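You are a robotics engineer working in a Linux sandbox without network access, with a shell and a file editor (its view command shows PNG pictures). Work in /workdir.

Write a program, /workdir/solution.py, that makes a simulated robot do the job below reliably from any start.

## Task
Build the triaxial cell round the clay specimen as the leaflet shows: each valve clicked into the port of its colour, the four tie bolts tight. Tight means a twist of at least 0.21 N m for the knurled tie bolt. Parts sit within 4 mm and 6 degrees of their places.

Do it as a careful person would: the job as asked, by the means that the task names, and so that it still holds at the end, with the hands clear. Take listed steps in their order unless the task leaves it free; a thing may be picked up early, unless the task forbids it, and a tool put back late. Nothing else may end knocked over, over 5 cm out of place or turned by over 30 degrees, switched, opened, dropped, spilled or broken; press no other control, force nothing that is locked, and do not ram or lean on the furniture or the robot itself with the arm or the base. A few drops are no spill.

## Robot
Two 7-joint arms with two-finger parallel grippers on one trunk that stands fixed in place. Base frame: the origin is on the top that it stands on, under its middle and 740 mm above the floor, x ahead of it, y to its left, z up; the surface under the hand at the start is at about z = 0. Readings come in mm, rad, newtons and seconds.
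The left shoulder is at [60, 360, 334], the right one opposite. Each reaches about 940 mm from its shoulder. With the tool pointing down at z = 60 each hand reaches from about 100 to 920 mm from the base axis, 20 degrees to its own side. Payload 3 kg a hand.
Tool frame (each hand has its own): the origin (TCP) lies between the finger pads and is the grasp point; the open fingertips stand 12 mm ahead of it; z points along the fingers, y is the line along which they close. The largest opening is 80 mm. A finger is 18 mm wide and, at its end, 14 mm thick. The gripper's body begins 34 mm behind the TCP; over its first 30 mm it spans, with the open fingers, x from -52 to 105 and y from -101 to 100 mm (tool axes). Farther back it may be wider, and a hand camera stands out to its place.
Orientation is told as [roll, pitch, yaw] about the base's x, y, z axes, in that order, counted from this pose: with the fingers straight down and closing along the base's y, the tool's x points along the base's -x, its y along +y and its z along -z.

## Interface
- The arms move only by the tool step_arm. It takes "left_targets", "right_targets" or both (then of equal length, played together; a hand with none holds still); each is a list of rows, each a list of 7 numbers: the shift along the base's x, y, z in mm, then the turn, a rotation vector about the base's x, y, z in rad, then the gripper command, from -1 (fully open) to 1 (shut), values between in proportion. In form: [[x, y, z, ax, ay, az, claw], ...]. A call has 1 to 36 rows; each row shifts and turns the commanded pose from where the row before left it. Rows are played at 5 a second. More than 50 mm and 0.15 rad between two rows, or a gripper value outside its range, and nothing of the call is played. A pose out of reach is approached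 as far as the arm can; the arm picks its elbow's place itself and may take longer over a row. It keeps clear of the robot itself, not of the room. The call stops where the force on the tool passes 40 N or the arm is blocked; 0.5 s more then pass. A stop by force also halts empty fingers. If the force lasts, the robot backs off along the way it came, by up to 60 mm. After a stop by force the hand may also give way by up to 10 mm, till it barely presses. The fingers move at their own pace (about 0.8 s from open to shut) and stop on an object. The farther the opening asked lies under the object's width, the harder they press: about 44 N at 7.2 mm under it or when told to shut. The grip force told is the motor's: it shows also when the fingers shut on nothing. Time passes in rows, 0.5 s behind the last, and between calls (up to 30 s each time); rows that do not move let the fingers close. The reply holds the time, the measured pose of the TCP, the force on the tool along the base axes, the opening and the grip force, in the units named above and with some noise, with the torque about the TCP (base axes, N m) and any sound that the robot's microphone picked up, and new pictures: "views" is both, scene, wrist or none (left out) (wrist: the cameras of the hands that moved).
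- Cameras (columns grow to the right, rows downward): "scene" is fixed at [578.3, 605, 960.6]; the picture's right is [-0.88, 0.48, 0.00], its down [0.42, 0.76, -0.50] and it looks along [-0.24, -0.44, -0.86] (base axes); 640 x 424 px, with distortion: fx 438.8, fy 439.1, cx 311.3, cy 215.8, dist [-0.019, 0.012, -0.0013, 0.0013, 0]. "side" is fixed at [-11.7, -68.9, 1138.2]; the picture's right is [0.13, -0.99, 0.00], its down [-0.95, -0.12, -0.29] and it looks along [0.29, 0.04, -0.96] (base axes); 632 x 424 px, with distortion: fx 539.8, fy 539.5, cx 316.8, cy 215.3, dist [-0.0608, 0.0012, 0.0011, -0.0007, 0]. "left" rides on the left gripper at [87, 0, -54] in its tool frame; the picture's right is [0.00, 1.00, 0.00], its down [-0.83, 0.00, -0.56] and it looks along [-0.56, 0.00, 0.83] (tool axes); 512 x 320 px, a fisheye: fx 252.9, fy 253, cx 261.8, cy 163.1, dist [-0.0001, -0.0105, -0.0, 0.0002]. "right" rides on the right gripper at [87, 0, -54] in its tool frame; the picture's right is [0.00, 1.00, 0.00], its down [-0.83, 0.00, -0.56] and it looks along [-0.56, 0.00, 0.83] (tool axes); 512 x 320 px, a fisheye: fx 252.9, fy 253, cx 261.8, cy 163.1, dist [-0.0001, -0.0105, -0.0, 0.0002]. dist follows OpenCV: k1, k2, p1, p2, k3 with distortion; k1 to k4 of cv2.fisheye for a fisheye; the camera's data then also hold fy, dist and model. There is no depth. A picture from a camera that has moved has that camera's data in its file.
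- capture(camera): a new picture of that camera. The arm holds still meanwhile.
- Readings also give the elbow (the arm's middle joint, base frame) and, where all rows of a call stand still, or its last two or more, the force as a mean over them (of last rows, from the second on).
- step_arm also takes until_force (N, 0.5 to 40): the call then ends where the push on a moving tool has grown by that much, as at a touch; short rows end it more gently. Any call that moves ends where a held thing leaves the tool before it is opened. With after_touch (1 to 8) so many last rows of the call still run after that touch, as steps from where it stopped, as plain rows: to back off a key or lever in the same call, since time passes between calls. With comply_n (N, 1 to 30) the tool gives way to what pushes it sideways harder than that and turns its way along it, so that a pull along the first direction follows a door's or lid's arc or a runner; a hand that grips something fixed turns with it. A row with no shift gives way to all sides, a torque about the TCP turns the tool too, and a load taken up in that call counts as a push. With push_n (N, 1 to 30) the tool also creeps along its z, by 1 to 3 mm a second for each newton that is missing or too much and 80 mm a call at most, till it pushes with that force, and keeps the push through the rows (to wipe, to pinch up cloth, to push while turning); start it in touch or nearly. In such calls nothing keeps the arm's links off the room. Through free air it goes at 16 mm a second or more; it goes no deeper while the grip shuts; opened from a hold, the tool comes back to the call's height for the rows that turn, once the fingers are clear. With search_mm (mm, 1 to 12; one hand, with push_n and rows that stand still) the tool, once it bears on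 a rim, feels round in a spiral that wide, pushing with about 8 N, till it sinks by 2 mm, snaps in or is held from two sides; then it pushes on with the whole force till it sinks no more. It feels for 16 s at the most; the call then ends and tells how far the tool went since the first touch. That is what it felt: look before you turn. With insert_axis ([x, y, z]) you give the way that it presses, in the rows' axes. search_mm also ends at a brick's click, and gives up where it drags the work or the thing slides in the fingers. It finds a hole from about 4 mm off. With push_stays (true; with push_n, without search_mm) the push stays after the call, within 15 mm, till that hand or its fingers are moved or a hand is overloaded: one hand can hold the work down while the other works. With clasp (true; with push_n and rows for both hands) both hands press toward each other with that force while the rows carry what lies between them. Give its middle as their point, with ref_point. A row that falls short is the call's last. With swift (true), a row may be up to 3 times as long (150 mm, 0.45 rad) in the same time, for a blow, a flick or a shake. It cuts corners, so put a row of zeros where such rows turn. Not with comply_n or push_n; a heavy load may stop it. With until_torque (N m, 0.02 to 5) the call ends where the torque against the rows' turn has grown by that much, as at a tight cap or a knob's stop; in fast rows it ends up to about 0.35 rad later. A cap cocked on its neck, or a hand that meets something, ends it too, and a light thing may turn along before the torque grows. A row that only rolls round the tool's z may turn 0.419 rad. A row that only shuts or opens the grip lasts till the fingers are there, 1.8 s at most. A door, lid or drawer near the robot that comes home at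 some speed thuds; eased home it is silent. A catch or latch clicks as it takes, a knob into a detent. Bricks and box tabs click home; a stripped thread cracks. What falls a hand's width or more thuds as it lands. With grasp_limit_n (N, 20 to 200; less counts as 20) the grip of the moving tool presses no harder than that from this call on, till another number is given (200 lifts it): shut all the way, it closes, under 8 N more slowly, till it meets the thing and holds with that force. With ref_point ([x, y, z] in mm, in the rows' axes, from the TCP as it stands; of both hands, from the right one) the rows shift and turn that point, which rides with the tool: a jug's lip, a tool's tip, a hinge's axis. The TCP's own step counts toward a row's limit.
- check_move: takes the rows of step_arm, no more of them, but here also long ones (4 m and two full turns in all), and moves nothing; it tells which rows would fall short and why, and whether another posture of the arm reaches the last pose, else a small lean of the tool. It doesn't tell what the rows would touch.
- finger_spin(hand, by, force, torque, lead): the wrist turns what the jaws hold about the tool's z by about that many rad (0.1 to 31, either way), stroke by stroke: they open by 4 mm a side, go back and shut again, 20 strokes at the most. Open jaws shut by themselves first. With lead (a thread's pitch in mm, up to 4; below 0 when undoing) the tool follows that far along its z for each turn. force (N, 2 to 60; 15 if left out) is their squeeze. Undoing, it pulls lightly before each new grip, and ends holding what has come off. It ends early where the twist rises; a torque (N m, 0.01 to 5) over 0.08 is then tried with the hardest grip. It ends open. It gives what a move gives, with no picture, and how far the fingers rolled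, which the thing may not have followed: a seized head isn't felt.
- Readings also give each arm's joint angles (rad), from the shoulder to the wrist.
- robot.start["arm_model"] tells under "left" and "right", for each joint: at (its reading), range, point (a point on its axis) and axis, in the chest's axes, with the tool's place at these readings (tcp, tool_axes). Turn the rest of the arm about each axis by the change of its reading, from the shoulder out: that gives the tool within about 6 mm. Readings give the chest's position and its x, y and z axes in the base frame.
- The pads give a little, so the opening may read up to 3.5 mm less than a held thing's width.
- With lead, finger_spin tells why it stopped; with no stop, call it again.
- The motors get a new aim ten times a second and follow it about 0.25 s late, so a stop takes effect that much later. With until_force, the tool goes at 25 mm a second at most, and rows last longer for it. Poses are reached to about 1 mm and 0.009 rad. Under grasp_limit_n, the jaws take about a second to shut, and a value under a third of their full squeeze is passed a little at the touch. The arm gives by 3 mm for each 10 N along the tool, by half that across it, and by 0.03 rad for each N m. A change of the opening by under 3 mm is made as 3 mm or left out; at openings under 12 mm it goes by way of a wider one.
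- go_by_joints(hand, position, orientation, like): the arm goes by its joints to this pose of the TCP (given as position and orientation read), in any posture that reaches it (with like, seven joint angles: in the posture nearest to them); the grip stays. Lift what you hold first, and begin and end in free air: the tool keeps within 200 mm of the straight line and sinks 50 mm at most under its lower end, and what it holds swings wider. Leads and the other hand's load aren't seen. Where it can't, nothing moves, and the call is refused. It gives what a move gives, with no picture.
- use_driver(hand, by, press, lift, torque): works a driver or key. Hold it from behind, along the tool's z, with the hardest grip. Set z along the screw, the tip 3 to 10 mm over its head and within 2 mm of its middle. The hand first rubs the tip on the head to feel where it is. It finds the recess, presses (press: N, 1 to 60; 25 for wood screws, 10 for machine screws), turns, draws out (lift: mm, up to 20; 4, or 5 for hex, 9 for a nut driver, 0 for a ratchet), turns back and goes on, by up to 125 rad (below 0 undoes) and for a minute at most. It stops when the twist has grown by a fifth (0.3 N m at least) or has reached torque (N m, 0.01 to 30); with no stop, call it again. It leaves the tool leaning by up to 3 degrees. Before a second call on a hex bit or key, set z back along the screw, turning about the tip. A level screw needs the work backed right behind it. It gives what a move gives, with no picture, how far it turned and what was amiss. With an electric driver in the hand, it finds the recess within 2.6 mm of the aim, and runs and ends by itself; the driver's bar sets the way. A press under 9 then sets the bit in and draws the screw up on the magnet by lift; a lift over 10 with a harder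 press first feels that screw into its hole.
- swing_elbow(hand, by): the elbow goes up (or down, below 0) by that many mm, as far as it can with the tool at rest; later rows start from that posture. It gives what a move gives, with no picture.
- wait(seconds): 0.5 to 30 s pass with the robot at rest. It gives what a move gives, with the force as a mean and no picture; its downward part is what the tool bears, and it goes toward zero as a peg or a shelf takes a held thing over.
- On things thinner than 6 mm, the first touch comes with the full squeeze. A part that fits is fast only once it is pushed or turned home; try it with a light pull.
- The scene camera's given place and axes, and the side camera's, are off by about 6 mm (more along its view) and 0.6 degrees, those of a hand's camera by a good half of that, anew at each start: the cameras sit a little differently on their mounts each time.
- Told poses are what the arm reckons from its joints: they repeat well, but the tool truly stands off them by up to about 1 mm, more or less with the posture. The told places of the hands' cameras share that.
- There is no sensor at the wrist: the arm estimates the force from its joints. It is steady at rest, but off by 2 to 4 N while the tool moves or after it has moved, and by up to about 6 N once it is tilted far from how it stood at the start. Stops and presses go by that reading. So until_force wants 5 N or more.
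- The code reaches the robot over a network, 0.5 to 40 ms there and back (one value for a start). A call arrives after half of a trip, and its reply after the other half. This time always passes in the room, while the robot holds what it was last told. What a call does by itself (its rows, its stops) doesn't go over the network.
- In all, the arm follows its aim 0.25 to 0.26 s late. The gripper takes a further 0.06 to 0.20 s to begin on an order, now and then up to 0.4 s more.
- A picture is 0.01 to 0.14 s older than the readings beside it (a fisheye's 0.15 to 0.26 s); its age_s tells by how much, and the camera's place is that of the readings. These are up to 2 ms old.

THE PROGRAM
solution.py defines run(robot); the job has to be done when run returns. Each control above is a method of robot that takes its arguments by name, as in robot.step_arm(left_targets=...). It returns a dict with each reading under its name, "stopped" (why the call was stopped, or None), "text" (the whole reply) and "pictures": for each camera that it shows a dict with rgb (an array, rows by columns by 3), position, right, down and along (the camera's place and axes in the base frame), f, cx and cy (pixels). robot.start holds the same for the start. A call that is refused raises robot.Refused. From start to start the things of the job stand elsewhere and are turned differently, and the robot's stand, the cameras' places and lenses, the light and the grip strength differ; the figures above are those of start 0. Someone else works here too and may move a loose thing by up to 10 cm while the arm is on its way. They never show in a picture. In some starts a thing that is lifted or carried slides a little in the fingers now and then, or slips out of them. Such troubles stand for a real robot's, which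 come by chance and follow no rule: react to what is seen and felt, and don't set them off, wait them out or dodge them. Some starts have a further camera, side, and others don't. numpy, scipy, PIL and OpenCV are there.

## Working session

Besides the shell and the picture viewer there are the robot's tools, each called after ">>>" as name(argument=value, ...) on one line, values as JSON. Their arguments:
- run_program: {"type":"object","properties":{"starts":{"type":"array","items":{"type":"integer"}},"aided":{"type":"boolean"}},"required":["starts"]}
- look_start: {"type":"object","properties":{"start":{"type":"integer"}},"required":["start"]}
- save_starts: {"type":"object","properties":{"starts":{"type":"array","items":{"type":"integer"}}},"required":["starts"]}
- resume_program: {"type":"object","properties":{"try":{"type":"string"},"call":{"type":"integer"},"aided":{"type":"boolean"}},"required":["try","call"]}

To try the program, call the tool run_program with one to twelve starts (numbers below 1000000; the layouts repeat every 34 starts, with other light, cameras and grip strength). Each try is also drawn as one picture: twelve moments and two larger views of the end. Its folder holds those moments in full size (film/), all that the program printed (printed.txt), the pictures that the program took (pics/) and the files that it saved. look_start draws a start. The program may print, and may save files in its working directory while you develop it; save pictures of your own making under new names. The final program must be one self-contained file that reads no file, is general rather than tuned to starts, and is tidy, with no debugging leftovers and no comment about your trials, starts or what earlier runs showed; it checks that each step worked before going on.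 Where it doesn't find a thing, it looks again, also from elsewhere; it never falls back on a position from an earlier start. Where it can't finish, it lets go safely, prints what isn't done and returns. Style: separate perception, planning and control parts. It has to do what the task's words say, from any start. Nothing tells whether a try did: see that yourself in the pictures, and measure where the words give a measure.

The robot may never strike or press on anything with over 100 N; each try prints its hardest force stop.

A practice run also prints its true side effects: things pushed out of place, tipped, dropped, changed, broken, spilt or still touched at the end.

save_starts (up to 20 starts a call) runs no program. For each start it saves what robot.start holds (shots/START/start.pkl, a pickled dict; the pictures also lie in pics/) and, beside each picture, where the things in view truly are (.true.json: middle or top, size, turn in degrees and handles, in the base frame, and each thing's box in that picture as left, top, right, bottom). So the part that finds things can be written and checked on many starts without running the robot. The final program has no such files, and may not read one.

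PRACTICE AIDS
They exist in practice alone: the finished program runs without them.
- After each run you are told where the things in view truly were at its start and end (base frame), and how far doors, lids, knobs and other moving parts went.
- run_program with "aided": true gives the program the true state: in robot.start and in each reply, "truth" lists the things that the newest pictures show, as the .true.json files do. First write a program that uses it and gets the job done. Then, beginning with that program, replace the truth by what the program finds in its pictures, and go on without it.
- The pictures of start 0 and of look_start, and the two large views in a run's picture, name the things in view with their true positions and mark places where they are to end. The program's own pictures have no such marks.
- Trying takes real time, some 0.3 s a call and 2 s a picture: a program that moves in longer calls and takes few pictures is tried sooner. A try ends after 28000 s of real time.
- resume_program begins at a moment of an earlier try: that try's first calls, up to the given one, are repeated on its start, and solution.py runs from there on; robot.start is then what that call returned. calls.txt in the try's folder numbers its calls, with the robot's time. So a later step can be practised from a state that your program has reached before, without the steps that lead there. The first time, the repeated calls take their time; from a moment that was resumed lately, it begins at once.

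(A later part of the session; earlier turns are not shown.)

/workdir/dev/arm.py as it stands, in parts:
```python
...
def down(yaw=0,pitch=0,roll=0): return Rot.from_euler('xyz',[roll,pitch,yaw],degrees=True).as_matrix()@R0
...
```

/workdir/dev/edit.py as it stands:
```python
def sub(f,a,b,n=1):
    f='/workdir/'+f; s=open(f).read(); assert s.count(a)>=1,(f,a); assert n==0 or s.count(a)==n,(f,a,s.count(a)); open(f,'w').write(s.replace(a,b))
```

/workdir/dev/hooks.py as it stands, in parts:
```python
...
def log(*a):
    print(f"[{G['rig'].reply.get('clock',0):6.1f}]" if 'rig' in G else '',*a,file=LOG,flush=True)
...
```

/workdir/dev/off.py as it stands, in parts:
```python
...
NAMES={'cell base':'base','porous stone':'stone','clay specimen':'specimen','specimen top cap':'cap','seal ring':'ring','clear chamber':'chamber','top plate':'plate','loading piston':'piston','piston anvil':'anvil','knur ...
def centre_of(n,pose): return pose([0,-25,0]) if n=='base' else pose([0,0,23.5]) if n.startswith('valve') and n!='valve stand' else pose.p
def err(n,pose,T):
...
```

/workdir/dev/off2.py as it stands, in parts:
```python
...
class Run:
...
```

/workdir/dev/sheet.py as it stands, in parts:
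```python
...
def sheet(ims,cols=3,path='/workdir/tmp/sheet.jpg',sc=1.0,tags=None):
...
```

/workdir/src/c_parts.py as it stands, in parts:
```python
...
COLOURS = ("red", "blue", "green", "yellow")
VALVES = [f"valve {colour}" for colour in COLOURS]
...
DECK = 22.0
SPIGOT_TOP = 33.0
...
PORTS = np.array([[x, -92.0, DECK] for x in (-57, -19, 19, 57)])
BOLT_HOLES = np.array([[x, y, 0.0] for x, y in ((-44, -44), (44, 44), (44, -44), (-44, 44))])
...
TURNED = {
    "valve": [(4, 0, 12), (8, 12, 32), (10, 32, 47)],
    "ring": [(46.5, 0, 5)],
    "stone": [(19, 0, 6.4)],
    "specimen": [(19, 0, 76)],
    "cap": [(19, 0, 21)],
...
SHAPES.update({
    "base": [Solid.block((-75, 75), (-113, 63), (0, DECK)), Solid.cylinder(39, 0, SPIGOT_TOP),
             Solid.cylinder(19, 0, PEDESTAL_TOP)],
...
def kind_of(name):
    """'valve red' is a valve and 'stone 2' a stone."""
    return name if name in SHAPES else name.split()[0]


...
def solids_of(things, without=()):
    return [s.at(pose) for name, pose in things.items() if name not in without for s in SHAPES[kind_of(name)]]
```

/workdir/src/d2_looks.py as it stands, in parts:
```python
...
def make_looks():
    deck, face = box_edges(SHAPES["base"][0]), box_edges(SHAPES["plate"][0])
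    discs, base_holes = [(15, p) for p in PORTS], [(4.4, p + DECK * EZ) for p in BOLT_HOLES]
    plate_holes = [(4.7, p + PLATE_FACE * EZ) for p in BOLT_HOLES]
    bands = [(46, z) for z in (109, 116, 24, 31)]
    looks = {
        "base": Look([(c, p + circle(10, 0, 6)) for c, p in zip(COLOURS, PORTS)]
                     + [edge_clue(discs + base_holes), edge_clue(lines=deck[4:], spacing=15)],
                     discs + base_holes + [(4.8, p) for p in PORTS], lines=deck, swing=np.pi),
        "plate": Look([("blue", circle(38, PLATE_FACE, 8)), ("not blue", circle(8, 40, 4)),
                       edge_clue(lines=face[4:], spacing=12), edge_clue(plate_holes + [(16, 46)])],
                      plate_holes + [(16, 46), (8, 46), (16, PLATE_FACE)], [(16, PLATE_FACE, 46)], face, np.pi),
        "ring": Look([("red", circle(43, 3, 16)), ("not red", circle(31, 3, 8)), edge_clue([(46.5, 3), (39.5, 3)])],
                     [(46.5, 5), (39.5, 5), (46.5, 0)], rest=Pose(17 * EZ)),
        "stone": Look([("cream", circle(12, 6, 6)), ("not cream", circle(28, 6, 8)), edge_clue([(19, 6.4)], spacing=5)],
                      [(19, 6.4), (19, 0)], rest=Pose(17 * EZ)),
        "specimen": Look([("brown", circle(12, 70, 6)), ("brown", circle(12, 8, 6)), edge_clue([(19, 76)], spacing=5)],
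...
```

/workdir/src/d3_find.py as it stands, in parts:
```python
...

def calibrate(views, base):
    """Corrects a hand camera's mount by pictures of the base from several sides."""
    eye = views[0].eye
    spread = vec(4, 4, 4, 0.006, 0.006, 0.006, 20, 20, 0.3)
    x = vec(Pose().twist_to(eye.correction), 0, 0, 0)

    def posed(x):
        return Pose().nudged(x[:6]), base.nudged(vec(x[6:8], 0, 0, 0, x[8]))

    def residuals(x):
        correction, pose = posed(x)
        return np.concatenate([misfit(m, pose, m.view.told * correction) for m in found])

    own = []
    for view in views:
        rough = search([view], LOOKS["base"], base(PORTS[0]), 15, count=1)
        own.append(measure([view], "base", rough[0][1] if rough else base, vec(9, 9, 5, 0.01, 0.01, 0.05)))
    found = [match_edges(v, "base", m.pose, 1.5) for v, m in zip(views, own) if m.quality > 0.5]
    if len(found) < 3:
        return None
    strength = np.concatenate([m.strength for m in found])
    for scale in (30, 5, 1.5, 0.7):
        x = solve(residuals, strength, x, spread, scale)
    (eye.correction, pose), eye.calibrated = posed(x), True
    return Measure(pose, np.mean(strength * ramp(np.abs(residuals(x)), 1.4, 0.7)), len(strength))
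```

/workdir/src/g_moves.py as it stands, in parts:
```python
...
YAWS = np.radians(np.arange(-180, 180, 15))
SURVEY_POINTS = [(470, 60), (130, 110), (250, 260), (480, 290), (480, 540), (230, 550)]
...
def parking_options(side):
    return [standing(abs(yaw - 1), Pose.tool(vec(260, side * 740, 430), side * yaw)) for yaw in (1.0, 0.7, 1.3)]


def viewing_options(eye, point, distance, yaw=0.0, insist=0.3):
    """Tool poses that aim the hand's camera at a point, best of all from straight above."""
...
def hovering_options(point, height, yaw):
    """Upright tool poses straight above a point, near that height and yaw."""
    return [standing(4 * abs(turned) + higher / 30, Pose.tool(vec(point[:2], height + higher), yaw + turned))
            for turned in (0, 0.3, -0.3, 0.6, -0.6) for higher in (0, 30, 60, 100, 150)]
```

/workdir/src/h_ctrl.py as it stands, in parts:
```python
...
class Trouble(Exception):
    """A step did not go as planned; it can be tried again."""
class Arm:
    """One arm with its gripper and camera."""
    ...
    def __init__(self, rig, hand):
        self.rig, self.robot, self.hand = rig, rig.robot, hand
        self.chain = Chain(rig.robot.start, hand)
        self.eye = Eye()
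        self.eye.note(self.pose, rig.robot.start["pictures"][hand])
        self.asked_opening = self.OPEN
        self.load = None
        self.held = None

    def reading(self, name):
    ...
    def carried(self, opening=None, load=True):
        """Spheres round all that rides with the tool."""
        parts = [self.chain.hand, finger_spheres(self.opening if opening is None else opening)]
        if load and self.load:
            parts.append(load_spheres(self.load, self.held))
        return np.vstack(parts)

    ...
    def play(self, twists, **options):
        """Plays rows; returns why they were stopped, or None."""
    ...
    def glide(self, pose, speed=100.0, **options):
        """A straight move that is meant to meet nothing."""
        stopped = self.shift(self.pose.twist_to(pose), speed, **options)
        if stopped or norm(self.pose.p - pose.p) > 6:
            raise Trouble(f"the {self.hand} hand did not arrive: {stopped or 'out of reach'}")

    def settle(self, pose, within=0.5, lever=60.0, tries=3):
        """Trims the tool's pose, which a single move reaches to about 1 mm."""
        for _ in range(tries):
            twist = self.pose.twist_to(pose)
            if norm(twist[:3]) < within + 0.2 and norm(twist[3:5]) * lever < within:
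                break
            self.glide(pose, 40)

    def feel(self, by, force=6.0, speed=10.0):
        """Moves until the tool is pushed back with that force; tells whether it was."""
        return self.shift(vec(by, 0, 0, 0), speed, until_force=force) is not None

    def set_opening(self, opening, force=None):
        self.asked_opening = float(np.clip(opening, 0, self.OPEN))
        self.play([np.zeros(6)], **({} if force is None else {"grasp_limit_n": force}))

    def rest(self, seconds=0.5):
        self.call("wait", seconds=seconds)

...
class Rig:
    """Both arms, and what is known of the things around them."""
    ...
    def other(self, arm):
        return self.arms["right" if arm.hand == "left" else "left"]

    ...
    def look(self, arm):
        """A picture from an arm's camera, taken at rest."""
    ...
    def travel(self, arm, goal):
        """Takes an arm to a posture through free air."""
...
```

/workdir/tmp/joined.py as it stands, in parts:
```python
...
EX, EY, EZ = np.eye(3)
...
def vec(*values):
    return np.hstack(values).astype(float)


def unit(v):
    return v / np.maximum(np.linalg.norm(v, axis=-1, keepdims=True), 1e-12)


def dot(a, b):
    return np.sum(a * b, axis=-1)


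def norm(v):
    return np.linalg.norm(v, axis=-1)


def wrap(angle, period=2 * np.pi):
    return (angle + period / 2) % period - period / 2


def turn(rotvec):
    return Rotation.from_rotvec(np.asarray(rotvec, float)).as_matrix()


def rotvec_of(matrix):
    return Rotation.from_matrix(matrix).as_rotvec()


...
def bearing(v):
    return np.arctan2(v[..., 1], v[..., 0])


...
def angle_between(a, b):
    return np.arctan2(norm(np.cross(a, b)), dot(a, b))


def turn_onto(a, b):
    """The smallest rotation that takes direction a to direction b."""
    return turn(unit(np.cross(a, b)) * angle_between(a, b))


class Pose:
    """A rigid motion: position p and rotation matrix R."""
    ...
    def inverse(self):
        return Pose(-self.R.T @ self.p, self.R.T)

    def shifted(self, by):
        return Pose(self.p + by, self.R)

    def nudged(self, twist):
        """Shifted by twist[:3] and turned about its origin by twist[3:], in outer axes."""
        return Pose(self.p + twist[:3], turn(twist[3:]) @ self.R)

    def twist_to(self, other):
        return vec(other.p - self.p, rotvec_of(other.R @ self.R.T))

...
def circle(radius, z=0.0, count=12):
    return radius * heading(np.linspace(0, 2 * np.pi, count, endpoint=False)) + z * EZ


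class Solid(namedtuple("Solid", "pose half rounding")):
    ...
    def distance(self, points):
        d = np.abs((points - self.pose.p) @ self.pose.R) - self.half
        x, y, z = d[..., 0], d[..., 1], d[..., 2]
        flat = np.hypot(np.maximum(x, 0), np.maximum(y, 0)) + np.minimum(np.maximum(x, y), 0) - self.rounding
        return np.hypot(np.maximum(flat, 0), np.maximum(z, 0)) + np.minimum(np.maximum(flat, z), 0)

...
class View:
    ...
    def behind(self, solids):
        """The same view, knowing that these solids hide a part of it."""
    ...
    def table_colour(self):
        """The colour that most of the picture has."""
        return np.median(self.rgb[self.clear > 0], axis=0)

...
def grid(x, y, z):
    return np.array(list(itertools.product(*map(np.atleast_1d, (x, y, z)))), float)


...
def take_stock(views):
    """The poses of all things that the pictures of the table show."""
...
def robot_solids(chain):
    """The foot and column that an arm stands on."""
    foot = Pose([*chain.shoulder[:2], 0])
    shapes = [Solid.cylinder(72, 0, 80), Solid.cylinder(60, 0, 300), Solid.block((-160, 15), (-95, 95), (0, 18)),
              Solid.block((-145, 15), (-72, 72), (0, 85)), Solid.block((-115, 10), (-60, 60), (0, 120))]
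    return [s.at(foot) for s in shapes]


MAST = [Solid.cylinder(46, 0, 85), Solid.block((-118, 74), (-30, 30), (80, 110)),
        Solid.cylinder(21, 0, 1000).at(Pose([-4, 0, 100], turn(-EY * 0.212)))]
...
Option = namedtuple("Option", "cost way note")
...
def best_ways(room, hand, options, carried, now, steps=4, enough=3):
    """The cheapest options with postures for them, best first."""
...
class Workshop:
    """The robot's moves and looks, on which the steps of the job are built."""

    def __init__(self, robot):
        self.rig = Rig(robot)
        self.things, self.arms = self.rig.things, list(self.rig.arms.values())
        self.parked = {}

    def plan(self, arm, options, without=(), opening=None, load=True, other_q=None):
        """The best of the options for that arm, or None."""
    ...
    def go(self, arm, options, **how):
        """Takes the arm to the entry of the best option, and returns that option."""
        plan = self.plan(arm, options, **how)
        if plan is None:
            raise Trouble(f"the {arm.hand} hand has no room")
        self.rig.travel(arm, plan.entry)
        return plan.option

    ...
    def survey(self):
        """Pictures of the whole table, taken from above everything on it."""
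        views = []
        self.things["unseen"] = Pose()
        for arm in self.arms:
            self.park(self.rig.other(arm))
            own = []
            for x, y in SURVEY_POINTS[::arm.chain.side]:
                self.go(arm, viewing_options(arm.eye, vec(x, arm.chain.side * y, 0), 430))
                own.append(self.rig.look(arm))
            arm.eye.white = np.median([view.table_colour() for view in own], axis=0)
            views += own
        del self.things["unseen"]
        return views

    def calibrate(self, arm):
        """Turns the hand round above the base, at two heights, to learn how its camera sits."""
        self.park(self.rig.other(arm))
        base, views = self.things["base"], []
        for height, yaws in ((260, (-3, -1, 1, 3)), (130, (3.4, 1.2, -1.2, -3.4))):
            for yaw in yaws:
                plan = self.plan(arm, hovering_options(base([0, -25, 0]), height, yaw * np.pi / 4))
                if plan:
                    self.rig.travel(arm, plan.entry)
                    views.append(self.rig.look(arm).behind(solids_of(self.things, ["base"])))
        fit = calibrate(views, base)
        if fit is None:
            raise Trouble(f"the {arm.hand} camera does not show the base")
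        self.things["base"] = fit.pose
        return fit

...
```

```bash
cd /workdir && python3 - <<'E'
import sys; sys.path.insert(0,'/workdir/dev')
from edit import sub
sub('src/c_parts.py','(-113, 63)','(-112, 64)')
sub('src/d2_looks.py','discs, base_holes = [(15, p) for p in PORTS], [(4.4, p + DECK * EZ) for p in BOLT_HOLES]','discs, base_holes = [(13.7, p + 0.6 * EZ) for p in PORTS], [(4.1, p + DECK * EZ) for p in BOLT_HOLES]')
sub('src/d2_looks.py','[(4.8, p) for p in PORTS]','[(4.2, p + 0.5 * EZ) for p in PORTS]')
sub('dev/off.py','[0,-25,0]','[0,-24,0]')
sub('src/d3_find.py','''def calibrate(''','''def measure_held(view, name, held):
    """A part's pose in the hand that took the picture, where it may have slid or swung."""
    spread = vec(3, 0.3, 4, 0.003, 0.1, 0.1 if name == "plate" else 0.003)
    tool = view.tool
    best = measure([view], name, tool * held, spread, tool)
    if best.quality < 0.6:
        for x, z, swing in itertools.product((0, -4, 4), (0, 4, 8, 12, -4), (0, -0.15, 0.15)):
            fit = measure([view], name, tool * Pose([x, 0, z], turn(EY * swing)) * held, spread, tool, 6)
            if fit.quality > best.quality + 0.03:
                best = fit
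    return best._replace(pose=tool.inverse() * best.pose)


def calibrate(''')
sub('src/h_ctrl.py','''        self.load = None
        self.held = None
''','''        self.load = self.held = self.grip = None
        self.way_out = None
''')
sub('src/h_ctrl.py','''    def rest(self''','''    def roll(self, angle, step=0.4, **options):
        """Turns about the tool's own axis, clockwise as seen from the wrist."""
        count = int(np.ceil(abs(angle) / step))
        return self.play([vec(0, 0, 0, self.pose.axis * angle / count)] * count, **options)

    def feel_for_hole(self, width, force=9):
        self.play([np.zeros(6)], push_n=force, search_mm=width)

    def rest(self''')
E
cat >> src/g_moves.py <<'E'
# height and offset place the TCP on the part; width is what the jaws then read.
Grip = namedtuple("Grip", "height offset opening force width release lean")
GRIPS = {
    "valve": Grip(19, 0, 28, 40, 15, 28, 0.0),
    "valve head": Grip(45, 0, 32, 200, 19.5, 28, 0.0),
    "valve ends": Grip(23.5, 0, 58, 30, 46, 56, 0.0),
    "ring": Grip(13, 43, 22, 30, 6.8, 16, 0.0),
    "stone": Grip(13, 0, 52, 30, 36.5, 46, 0.0),
    "specimen": Grip(62, 0, 52, 20, 37.8, 48, 0.5),
    "cap": Grip(16, 0, 52, 30, 37.2, 48, 0.4),
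    "chamber": Grip(134, 43, 22, 200, 7, 16, 0.3),
    "plate": Grip(35, 0, 48, 200, 32, 44, 0.3),
    "bolt": Grip(184, 0, 42, 200, 27.5, 38, 0.3),
    "piston": Grip(106, 0, 28, 200, 12, 22, 0.3),
    "anvil": Grip(16, 0, 40, 30, 25.6, 36, 0.4),
}
HOVER = 60.0


def from_above(cost, tool, lift, note=None):
    return Option(cost, [tool, tool.shifted(lift * EZ)], note)


def upright_grasps(name, pose):
    """Grasps of a part that stands, from any side."""
    grip = GRIPS[kind_of(name)]
    tilts = {0.0, grip.lean / 2, -grip.lean / 2, grip.lean, -grip.lean}
    options = []
    for yaw, tilt, offset in itertools.product(YAWS, sorted(tilts), sorted({grip.offset, -grip.offset})):
        tool = Pose.tool(pose(grip.height * EZ), yaw, tilt)
        options.append(from_above(8 * abs(tilt), tool.shifted(offset * tool.R[:, 1]), HOVER + 15, grip))
    return options


def valve_grasps(pose):
    """Grasps of a lying valve by its body that leave the head free for the other hand."""
    grip = GRIPS["valve"]
    point = pose(grip.height * EZ) + 5 * EZ
    return [from_above(5 * abs(askew) + 10 * abs(tilt), Pose.tool(point, bearing(pose.axis) + askew, tilt), HOVER, grip)
            for askew in (0, 0.2, -0.2) for tilt in (0, 0.15, -0.15)]


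def closed_on(tool, pose, grip):
    """Where a part lies in the tool frame once the jaws have shut on it and squared it."""
    held = tool.inverse() * pose
    point = held(grip.height * EZ)
    squared = turn_onto(held.axis, EY * np.sign(held.axis[1]) if abs(held.axis[1]) > 0.7 else unit(held.axis * [1, 0, 1]))
    point[1] = np.sign(point[1]) * grip.offset
    return Pose(point - squared @ held.axis * grip.height, squared @ held.R)


def aligned(tool, held, point, axis=EZ, square_to=None):
    """The pose near that tool pose which sets a held part on a point and along an axis.

    With square_to, its sides also come parallel to that yaw.
    """
    R = turn_onto(tool.R @ held.axis, axis) @ tool.R
    if square_to is not None:
        R = turn(EZ * wrap(square_to - bearing(R @ held.R[:, 0]), np.pi / 2)) @ R
    return Pose(point - R @ held.p, R)


def setting_options(held, point, lift, square_to=None):
    yaws = YAWS if square_to is None else YAWS[::6]
    return [from_above(0, aligned(Pose.tool(point, yaw), held, point, EZ, square_to), lift) for yaw in yaws]


def backed_off(tool, by=HOVER):
    return tool.shifted(-by * tool.axis)


def offering_options(held, side):
    """Ways for a hand on that side to hold a part out, top first, to the other hand."""
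    options = []
    for x, y, z, yaw, slope in itertools.product((330, 250, 410), (0, -80, 80), (300, 380, 460), (0, 0.5, -0.5), (0.8, 0.5)):
        tool = Pose.tool([x, y, z], yaw - side * np.pi / 2, -slope)
        tool = aligned(tool, held, tool.p, tool.R @ -EX)
        cost = abs(x - 330) / 150 + abs(y) / 150 + (z - 300) / 60 + abs(yaw) + abs(slope - 0.8)
        options.append(Option(cost, [tool, backed_off(tool)], None))
    return options


def taking_pose(giver, part, grip):
    """The grasp, from its top, of a part that another tool holds by its side."""
    closing = unit(giver.R[:, 1] - part.axis * dot(giver.R[:, 1], part.axis))
    away = np.cross(closing, -part.axis)
    flip = np.sign(dot(away, giver.axis))
    return Pose(part(grip.height * EZ), np.array([flip * away, flip * closing, -part.axis]).T)


def winding_options(head):
    """Ways to come down on a bolt's head and turn it; the note is the angle of a stroke."""
    return [Option((4.4 - stroke) * 1.5, [Pose.tool(head, yaw - share * stroke) for share in (1, 2 / 3, 1 / 3, 0)]
                   + [Pose.tool(head + 45 * EZ, yaw)], stroke) for yaw in YAWS[::2] for stroke in (4.4, 3.2, 2.0)]


E
cat > src/j_job.py <<'E'
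# ============================================================================
# The job
# ============================================================================

class Workshop:
    """The robot's moves and looks, on which the steps of the job are built."""

    def __init__(self, robot):
        self.rig = Rig(robot)
        self.things, self.arms = self.rig.things, list(self.rig.arms.values())
        self.parked = {}
        self.fitted = []

    # ---- getting about ----

    def plans(self, arm, options, without=(), opening=None, load=True, other_q=None):
        """The options that the arm can follow, best first."""
        room = self.rig.room(arm, without, other_q)
        steps = 1 if all(o.way[0] is o.way[-1] for o in options) else 4
        return best_ways(room, arm.hand, options, arm.carried(opening, load), arm.q, steps)

    def go(self, arm, options, **how):
        """Takes the arm to the entry of the best option, and returns that option."""
        plans = self.plans(arm, options, **how)
        if not plans:
            raise Trouble(f"the {arm.hand} hand has no room")
        self.rig.travel(arm, plans[0].entry)
        return plans[0].option

    def best_for_either(self, options, without, opening):
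        """The best plan of either arm, with the other one parked; or None."""
        plans = []
        for arm in self.arms:
            other_q = self.parked[self.rig.other(arm).hand]
            plans += self.plans(arm, options, without, opening, other_q=other_q)[:1]
        return min(plans, key=lambda plan: plan.cost, default=None)

    def enter(self, plan, opening):
        """Clears the other arm away, and brings the plan's arm to its entry."""
        arm = self.rig.arms[plan.hand]
        self.park(self.rig.other(arm))
        arm.set_opening(opening)
        self.rig.travel(arm, plan.entry)
        return arm

    def park(self, arm):
        if arm.hand not in self.parked:
            self.go(arm, parking_options(arm.chain.side))
            self.parked[arm.hand] = arm.q
        self.rig.travel(arm, self.parked[arm.hand])

    def leave(self, arm):
        """Takes the hand back out the way it came in."""
        way_out, arm.way_out = arm.way_out, None
        if way_out:
            arm.glide(arm.pose.shifted(way_out.direction * dot(way_out.point - arm.pose.p, way_out.direction)), 80)

    def approach(self, arm, tool, direction=EZ, short=0.0):
        """Lines up with a pose and goes straight in, to that much short of it."""
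        start = tool.shifted(direction * dot(arm.pose.p - tool.p, direction))
        if norm(arm.pose.twist_to(start) * vec(1, 1, 1, 100, 100, 100)) > 2:
            arm.glide(start, 60)
        arm.way_out = WayOut(start.p, direction)
        arm.glide(tool.shifted(short * direction), 70, until_force=None)
        arm.settle(tool.shifted(short * direction))

    # ---- looking ----

    def survey(self):
        """Pictures of the whole table, taken from above everything on it."""
        views = []
        self.things["unseen"] = Pose()
        for arm in self.arms:
            self.park(self.rig.other(arm))
            own = []
            for x, y in SURVEY_POINTS[::arm.chain.side]:
                self.go(arm, viewing_options(arm.eye, vec(x, arm.chain.side * y, 0), 430))
                own.append(self.rig.look(arm))
            arm.eye.white = np.median([view.table_colour() for view in own], axis=0)
            views += own
        del self.things["unseen"]
        return views

    def calibrate(self, arm):
        """Turns the hand round above the base, at two heights, to learn how its camera sits."""
        self.park(self.rig.other(arm))
        base, views = self.things["base"], []
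        for height, yaws in ((260, (-3, -1, 1, 3)), (130, (3.4, 1.2, -1.2, -3.4))):
            for yaw in yaws:
                for plan in self.plans(arm, hovering_options(base([0, -24, 0]), height, yaw * np.pi / 4))[:1]:
                    self.rig.travel(arm, plan.entry)
                    views.append(self.of(self.rig.look(arm), "base"))
        fit = calibrate(views, base)
        if fit is None:
            raise Trouble(f"the {arm.hand} camera does not show the base")
        self.things["base"] = fit.pose
        return fit

    def get_bearings(self):
        views = self.survey()
        self.things.update(take_stock(views))
        for arm in self.arms[::-1]:
            self.calibrate(arm)
        self.things.update(take_stock(views))

    def of(self, view, name):
        """The view as far as nothing else hides that part in it."""
        loads = {arm.load: arm.pose * arm.held for arm in self.arms if arm.load}
        return view.behind(solids_of({**self.things, **loads}, [name]))

    def note(self, name, pose):
        """Notes where a part is; what is fitted to the base goes along with it."""
        if name == "base":
            moved = pose * self.things["base"].inverse()
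            self.things.update({part: moved * self.things[part] for part in self.fitted})
        self.things[name] = pose

    def locate(self, view, name):
        """Finds a resting part in a close view, at its known place or not far from it."""
        view, known = self.of(view, name), self.things[name]
        fit = measure([view], name, known, reach=6)
        pose = fit.pose if fit.quality > 0.5 else find([view], name, self.things, known.p, 130)
        if pose is None:
            raise Trouble(f"the {name} is not seen")
        self.note(name, pose)
        return pose

    def check_load(self, arm, view):
        """Makes sure that the hand still holds its load, and sees how it lies there now."""
        if arm.opening < arm.grip.width - 4:
            raise Trouble(f"the {arm.load} has left the hand")
        fit = measure_held(view, arm.load, arm.held)
        if fit.quality > 0.3:
            arm.held = fit.pose

    # ---- grasping and letting go ----

    def grasp(self, arm, name, pose, grip):
        tool = arm.pose
        arm.set_opening(0, grip.force)
        if abs(arm.opening - grip.width) > 3:
            width = arm.opening
            arm.set_opening(grip.opening)
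            raise Trouble(f"the jaws shut to {width:.0f} mm on the {name}")
        arm.load, arm.grip, arm.held = name, grip, closed_on(tool, pose, grip)

    def let_go(self, arm):
        name, pose = arm.load, arm.pose * arm.held
        arm.set_opening(arm.grip.release)
        arm.load = None
        return name, pose

    def pick(self, name, grasps):
        """Picks a part up by the best of grasps(pose), after a close look; returns the arm."""
        for _ in range(4):
            planned = self.things[name]
            options = grasps(planned)
            grip = options[0].note
            plan = self.best_for_either(options, [name], grip.opening)
            if plan is None:
                raise Trouble(f"no hand has room at the {name}")
            arm = self.enter(plan, grip.opening)
            pose = self.locate(self.rig.look(arm), name)
            middle = grip.height * EZ
            shift, swing = pose(middle) - planned(middle), turn_onto(planned.axis, pose.axis)
            if norm(shift) < 4 and angle_between(planned.axis, pose.axis) < 0.15:
                break
        else:
            raise Trouble(f"the {name} does not keep its place")
        self.approach(arm, plan.option.way[0].nudged(vec(shift, rotvec_of(swing))))
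        self.grasp(arm, name, pose, grip)
        del self.things[name]
        self.leave(arm)
        return arm

    def hand_over(self, giver, grip):
        """Passes a part that is held by its side to the other hand, which takes its top."""
        taker, name = self.rig.other(giver), giver.load
        self.check_load(giver, self.rig.look(giver))
        for offer in self.plans(giver, offering_options(giver.held, giver.chain.side)):
            tool = offer.option.way[0]
            take = taking_pose(tool, tool * giver.held, grip)
            plans = self.plans(taker, [Option(0, [take, backed_off(take)], None)], [name], grip.opening, other_q=offer.inner)
            if plans:
                break
        else:
            raise Trouble(f"the hands have no room to pass the {name}")
        self.rig.travel(giver, offer.inner)
        self.check_load(giver, self.rig.look(giver))
        taker.set_opening(grip.opening)
        self.rig.travel(taker, plans[0].entry)
        view = self.rig.look(taker)
        pose = measure([view], name, giver.pose * giver.held, vec(1.5, 1.5, 1.5, 0.01, 0.01, 0.01), reach=6).pose
        take = taking_pose(giver.pose, pose, grip)
        self.approach(taker, take, -take.axis)
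        self.grasp(taker, name, pose, grip)
        self.let_go(giver)
        giver.way_out = WayOut(backed_off(giver.pose).p, -giver.pose.axis)
        self.leave(giver)
        self.leave(taker)
        return taker

    def bring(self, arm, seat, lift, square=False):
        """Carries the load to above seat(view), and returns the tool pose that sets it there."""
        self.park(self.rig.other(arm))
        kept = [name for name in ["base"] + self.fitted if kind_of(name) not in ("valve", "bolt")]
        for _ in range(3):
            point, axis = seat(None)
            yaw = self.things["base"].yaw if square else None
            planned = self.go(arm, setting_options(arm.held, point, lift, yaw), without=kept, load=False).way[0]
            view = self.rig.look(arm)
            self.check_load(arm, view)
            point, axis = seat(view)
            tool = aligned(planned, arm.held, point, axis, self.things["base"].yaw if square else None)
            change = planned.twist_to(tool)
            if norm(change[:3]) < 12 and norm(change[3:]) < 0.2:
                return tool
        raise Trouble(f"the {arm.load} does not come to its place")

    def lower(self, arm, tool, force=6.0, beyond=1.5, speed=20.0):
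        """Lowers the load gently to that tool pose; returns by how much it stayed short."""
        way = tool.p - arm.pose.p
        stopped = arm.feel(way + beyond * unit(way), force, speed)
        return arm.pose.p[2] - tool.p[2] if stopped else 0.0


WayOut = namedtuple("WayOut", "point direction")

# Where each stacked part's underside comes to rest, and what it has to clear on its way down.
SEATS = {"ring": (22.0, 44), "stone 1": (44.0, 44), "specimen": (50.4, 50.4), "stone 2": (126.4, 126.4),
         "cap": (132.8, 132.8), "chamber": (27.0, 154), "plate": (161.0, 167)}


class Builder(Workshop):
    """The steps of the leaflet."""

    def on_base(self, point):
        """A seat that is fixed to the base."""
        def seat(view):
            base = self.locate(view, "base") if view else self.things["base"]
            return base(point), EZ
        return seat

    def finish(self, arm):
        name, pose = self.let_go(arm)
        self.things[name] = pose
        self.fitted.append(name)
        self.leave(arm)

    def fit_valve(self, name):
        arm = self.hand_over(self.pick(name, valve_grasps), GRIPS["valve head"])
        tool = self.bring(arm, self.on_base(PORTS[VALVES.index(name)] - 12 * EZ), 60)
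        self.approach(arm, tool, short=16)
        self.lower(arm, tool, 6, speed=8)
        self.lower(arm, tool, 30, beyond=10, speed=5)
        self.finish(arm)
        self.rig.look(arm)

    def stack(self, name):
        arm = self.pick(name, lambda pose: upright_grasps(name, pose))
        height, clears = SEATS[name]
        let_go_at = SPIGOT_TOP + 0.7 if name == "ring" else height
        tool = self.bring(arm, self.on_base(let_go_at * EZ), clears - let_go_at + 35, name == "plate")
        self.approach(arm, tool, short=max(clears - let_go_at, 0) + 6)
        if name == "chamber":
            self.lower(arm, tool.shifted(12 * EZ), 8, 0, 25)
            arm.settle(tool.shifted(12 * EZ))
        self.lower(arm, tool, beyond=0 if name == "ring" else 1.5, speed=8)
        self.finish(arm)
        self.things[name] = self.things[name].shifted((height - self.things[name].p[2]) * EZ)
        self.rig.look(arm)


def run(robot):
    job = Builder(robot)
    job.get_bearings()
    for name in VALVES:
        job.fit_valve(name)
    for name in SEATS:
        job.stack(name)
E
sed -i 's/, until_force=None)/)/' src/j_job.py
cat >> dev/hooks.py <<'E'
NAMES={'cell base':'base','porous stone':'stone','clay specimen':'specimen','specimen top cap':'cap','seal ring':'ring','clear chamber':'chamber','top plate':'plate','loading piston':'piston','piston anvil':'anvil','knurled tie bolt':'bolt',**{f'{c} valve':f'valve {c}' for c in COLOURS}}
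def terr(n,pose,T):
    if not T: return ''
    k=n if n in NAMES.values() else kind_of(n)
    mid=vec(0,-24,22) if n=='base' else vec(0,0,23) if n=='plate' else vec(0,0,TURNED[kind_of(n)][-1][2]/2) if kind_of(n) in TURNED else vec(0,0,0)
    c=[(pose(mid)-t['centre'],t) for t in T if NAMES.get(t['name'])==k]
    if not c: return 'no truth'
    e,t=min(c,key=lambda x:norm(x[0]))
    return f"err {e.round(1)} tilt {np.degrees(angle_between(pose.axis,EZ)):.1f}/{t['tilt']}"+(f" yaw {np.degrees(wrap(pose.yaw-np.radians(t['yaw']),np.pi/2)):.1f}" if n in('base','plate') else '')
def extra(l):
    s=' | '.join(x for x in l['text'].split('\n') if x.strip() and not x.startswith(('left_','right_','chest','clock','left joints','right joints')))
    return re.sub(r'stops so far: [^|]*','',s).replace('stopped in row','@').replace("the force on the tool changed by as much as was asked; the commanded pose now lies on the row's line, as far along as the tool got",'touch')[:300]
def state(a):
    l=a.rig.reply; h=a.hand
    return f"{h[0].upper()} p={l[h+'_position']} F={l[h+'_wrist_force']} Tz={l[h+'_ft_torque'][2]} w={l[h+'_width']} g={l[h+'_gripper_force']}"
_call=Arm.call
def _call2(s,control,**k):
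    try: r=_call(s,control,**k)
    except Trouble as t: log('   refused',t); raise
    e=extra(r).strip(' |')
    if e or any(x in k for x in('until_force','until_torque','push_n','grasp_limit_n')): log('   ',control,{a:b for a,b in k.items() if not a.endswith('targets') and a not in('like','position','orientation','hand')},state(s),e)
    return r
Arm.call=_call2
def traced(cls,name,after=None):
    f=getattr(cls,name)
    def g(s,*a,**k):
        if not after: log('==',name,*[x for x in a if isinstance(x,(str,int,float))])
        r=f(s,*a,**k)
        if after: log('  ',name,after(s,r,*a,**k))
        return r
    setattr(cls,name,g)
_measure=measure
def measure(views,name,guess,*a,**k):
    r=_measure(views,name,guess,*a,**k); who=sys._getframe(1).f_code.co_name
    if who not in('find','calibrate','measure_held'): log('   measure',who,name,f'#{views[0].index} q{r.quality:.2f} n{r.seen} moved',(r.pose.p-guess.p).round(1),terr(name,r.pose,views[0].truth))
    return r
_mh=measure_held
def measure_held(view,name,held):
    r=_mh(view,name,held); log('   held',name,f'#{view.index} q{r.quality:.2f} n{r.seen} moved',held.twist_to(r.pose)*vec(1,1,1,57,57,57),terr(name,view.tool*r.pose,view.truth),'before',terr(name,view.tool*held,view.truth)); return r
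_find=find
def find(views,name,*a,**k):
    r=_find(views,name,*a,**k)
    if len(views)<12 or r is None: log('   find',name,r and r.p,r and terr(name,r,views[0].truth))
    return r
traced(Workshop,'calibrate',lambda s,f,arm:f"{arm.hand} q{f.quality:.2f} {f.pose.p} {np.degrees(f.pose.yaw):.2f} {arm.eye.correction.p} {np.degrees(rotvec_of(arm.eye.correction.R))}")
traced(Workshop,'best_for_either',lambda s,p,*a,**k: p and f"{p.hand} cost {p.cost:.1f} own {p.option.cost:.1f}")
E
cat > tmp/x.py <<'E'
for n in('fit_valve','stack','hand_over','bring','finish'): traced(Builder,n)
E
./build.sh dev/hooks.py tmp/x.py
```

```text
1775 solution.py
```

>>> run_program(starts=[28], aided=true)

```text
start 28: the program ran to its end; ended at 241 s after 143 calls; force stops 1, the hardest at 47 N; side effects: none; picture: runs/018_start28/film.png
truly, at the start (base frame, mm): cell base middle [253.0, 69.0, 22.0], turned 4.0 degrees; porous stone middle [336.0, 312.0, 20.0], turned -101.0 degrees; porous stone middle [322.0, 243.0, 20.0], turned -101.0 degrees; clay specimen middle [410.0, 130.0, 38.0], turned 143.0 degrees; specimen top cap middle [446.0, 53.0, 11.0], turned -131.0 degrees; seal ring middle [354.0, 405.0, 20.0], turned -101.0 degrees; clear chamber middle [519.0, 383.0, 70.0], turned 89.0 degrees; top plate middle [448.0, -67.0, 23.0], turned -93.0 degrees; loading piston middle [363.0, -325.0, 64.0], turned -105.0 degrees; piston anvil middle [540.0, -227.0, 11.0], turned -155.0 degrees; red valve middle [152.0, -191.0, 9.0], turned -177.0 degrees; blue valve middle [205.0, -203.0, 9.0], turned -11.0 degrees; green valve middle [491.0, -168.0, 9.0], turned -29.0 degrees; yellow valve middle [472.0, -237.0, 9.0], turned -16.0 degrees; knurled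 tie bolt middle [411.0, -338.0, 102.0], turned -105.0 degrees; knurled tie bolt middle [460.0, -351.0, 102.0], turned -105.0 degrees
truly, at the end (base frame, mm): cell base middle [253.0, 69.0, 22.0], turned 4.0 degrees; porous stone middle [336.0, 312.0, 20.0], turned -101.0 degrees; porous stone middle [322.0, 243.0, 20.0], turned -101.0 degrees; clay specimen middle [410.0, 130.0, 38.0], turned 143.0 degrees; specimen top cap middle [446.0, 53.0, 11.0], turned -131.0 degrees; seal ring middle [354.0, 405.0, 20.0], turned -101.0 degrees; clear chamber middle [519.0, 383.0, 70.0], turned 89.0 degrees; top plate middle [448.0, -67.0, 23.0], turned -93.0 degrees; loading piston middle [363.0, -325.0, 64.0], turned -105.0 degrees; piston anvil middle [540.0, -227.0, 11.0], turned -155.0 degrees; red valve middle [201.0, -3.0, 35.0], turned -165.0 degrees; blue valve middle [205.0, -203.0, 9.0], turned -11.0 degrees; green valve middle [491.0, -168.0, 9.0], turned -29.0 degrees; yellow valve middle [472.0, -237.0, 9.0], turned -16.0 degrees; knurled tie bolt middle [411.0, -338.0, 102.0], turned -105.0 degrees; knurled tie bolt middle [460.0, -351.0, 102.0], turned -105.0 degrees
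```

```bash
cd /workdir; cat $(ls -d runs/* | tail -1)/log.txt | cut -c1-260
```

```text
[ 108.2]    calibrate right q0.97 [251.66  93.66   0.  ] 4.70 [-0.41  0.22 11.44] [-0.3   0.06  0.02]
[ 161.2]    calibrate left q0.97 [251.42  93.55   0.  ] 4.23 [-1.6   3.66 -2.2 ] [-0.25 -0.02  0.  ]
[ 161.2] == fit_valve valve red
[ 161.2]    best_for_either left cost 1.1 own 0.0
[ 194.3]    measure locate valve red #28 q0.69 n131 moved [ 0.2 -0.4  0. ] err [-0.2  1.1  0. ] tilt 85.0/85
[ 196.8]     step_arm {'grasp_limit_n': 40} L p=[150.0, -185.7, 13.7] F=[-2.6, -1.5, -1.6] Tz=-0.03 w=14.6 g=37.2 
[ 198.1] == hand_over
[ 199.1]    held valve red #29 q0.82 n58 moved [-0.67  0.04 -0.92 -0.    2.53 -0.  ] err [0.4 0.6 0. ] tilt 87.5/85 before err [0.1 1.3 0.1] tilt 84.9/85
[ 203.1]    held valve red #30 q0.85 n58 moved [ 0.08 -0.05 -0.05  0.   -0.63  0.  ] err [0.4 0.8 0.4] tilt 60.8/59 before err [0.5 0.6 0.1] tilt 61.5/59
[ 209.8]    measure hand_over valve red #31 q0.88 n8 moved [ 0.2 -0.  -0.6] err [ 0.6  0.3 -1.1] tilt 60.8/59
[ 214.5]     step_arm {'grasp_limit_n': 200} R p=[330.7, -39.2, 320.8] F=[3.2, 0.1, 1.6] Tz=0.03 w=18.6 g=37.3 
[ 218.0] == bring 60
[ 226.3]    held valve red #32 q0.83 n70 moved [-1.34  0.35 -0.23 -0.05 -1.3  -0.  ] err [ 0.5 -0.5 -0.5] tilt 1.5/2 before err [ 1.3 -0.2 -0.7] tilt 0.2/2
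[ 226.3]    measure locate base #32 q0.97 n292 moved [0.3 0.2 0. ] err [ 0.3  0.6 -0. ] tilt 0.0/0 yaw 0.7
[ 232.6]     step_arm {'until_force': 6} R p=[202.6, -2.4, 62.2] F=[1.0, 0.1, -2.5] Tz=-0.01 w=18.6 g=38.1 @ 7 (right hand): touch
[ 237.0]     step_arm {'until_force': 30} R p=[203.1, -2.3, 51.5] F=[-0.4, -1.7, 2.1] Tz=0.02 w=18.8 g=38.2 heard: snap | | @ 18 (right hand): the force on the tool passed its limit at 47 N (the readings are from after the stop); the commanded pose is now the 
[ 237.0] == finish
[ 240.7] == fit_valve valve blue
[ 240.7]    best_for_either None
[ 240.7] Traceback (most recent call last):
  File "solution.py", line 1726, in run
    try: _run(robot)
         ~~~~^^^^^^^
  File "solution.py", line 1693, in run
    job.fit_valve(name)
    ~~~~~~~~~~~~~^^^^^^
  File "solution.py", line 1756, in g
    r=f(s,*a,**k)
  File "solution.py", line 1666, in fit_valve
    arm = self.hand_over(self.pick(name, valve_grasps), GRIPS["valve head"])
                         ~~~~~~~~~^^^^^^^^^^^^^^^^^^^^
  File "solution.py", line 1576, in pick
    raise Trouble(f"no hand has room at the {name}")
<run_path>.Trouble: no hand has room at the valve blue

[ 240.7] real 207 cpu 61
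```

```bash
cd /workdir/dev && cat > offplan.py <<'E'
from off2 import *
class FakeRobot:
    class Refused(Exception): pass
    def __init__(s,r):
        s.start=dict(r.st); s.start['pictures']={h:next(x['pic'] for x in r.S if x['cam']==h) for h in r.chains}
def shop(r,things=None):
    j=Builder(FakeRobot(r)); j.things.update(things or r.things)
    for a in j.arms:
        a.eye=r.eyes[a.hand]
        j.parked[a.hand]=j.plans(a,parking_options(a.chain.side))[0].entry
    return j
def blockers(j,arm,tool,opening,without=()):
    car=arm.carried(opening,False); c=tool(car[:,:3]); out={}
    S={n:solids_of({n:p}) for n,p in j.things.items() if n not in without}; S['mast']=MAST; S['feet']=robot_solids(j.arms[0].chain)+robot_solids(j.arms[1].chain)
    for n,ss in S.items():
        g=np.min([s.distance(c)-car[:,3] for s in ss],0); k=g.argmin()
        if g[k]<8: out[n]=(round(g[k],1),car[k,:3].round().tolist())
    return out
def topview(j,size=1.0):
    im=np.full((int(760*size),int(1400*size),3),230,np.uint8)
    f=lambda P:(np.c_[700-P[:,1],700-P[:,0]]*size).astype(np.int32)
    S=[(n,s) for n,p in j.things.items() for s in solids_of({n:p})]+[('',s) for s in MAST[:2]+robot_solids(j.arms[0].chain)+robot_solids(j.arms[1].chain)]
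    for n,s in S:
        P=np.vstack([s.pose(c*s.half+circle(s.rounding,0,16)) for c in itertools.product((1,-1),repeat=3)])
        col={'valve red':(0,0,255),'valve blue':(255,0,0),'valve green':(0,160,0),'valve yellow':(0,190,220)}.get(n,(60,60,60))
        if n=='leaflet': P=j.things[n](grid((0,180),(-212,212),0))
        cv2.polylines(im,[cv2.convexHull(f(P))],True,col,1,cv2.LINE_AA)
    return im
if __name__=='__main__':
    import sys
    r=Run(sys.argv[1]); j=shop(r,r.view(28).things)
    for n in VALVES:
        o=valve_grasps(j.things[n]); p=j.best_for_either(o,[n],28); print(n,p and (p.hand,round(p.cost,1)),blockers(j,j.arms[0],o[0].way[0],28,[n]))
    cv2.imwrite('/workdir/tmp/sheet.jpg',topview(j,0.8))
E
python3 offplan.py 018*
```

```text
valve red ('left', np.float64(0.5)) {}
valve blue None {'valve stand': (np.float64(-13.8), [5.0, 24.0, 3.0])}
valve green ('left', np.float64(0.7)) {}
valve yellow ('right', np.float64(3.1)) {'bolt rack': (np.float64(5.6), [92.0, 4.0, -60.0]), 'bolt 2': (np.float64(-1.7), [92.0, 4.0, -60.0])}
```

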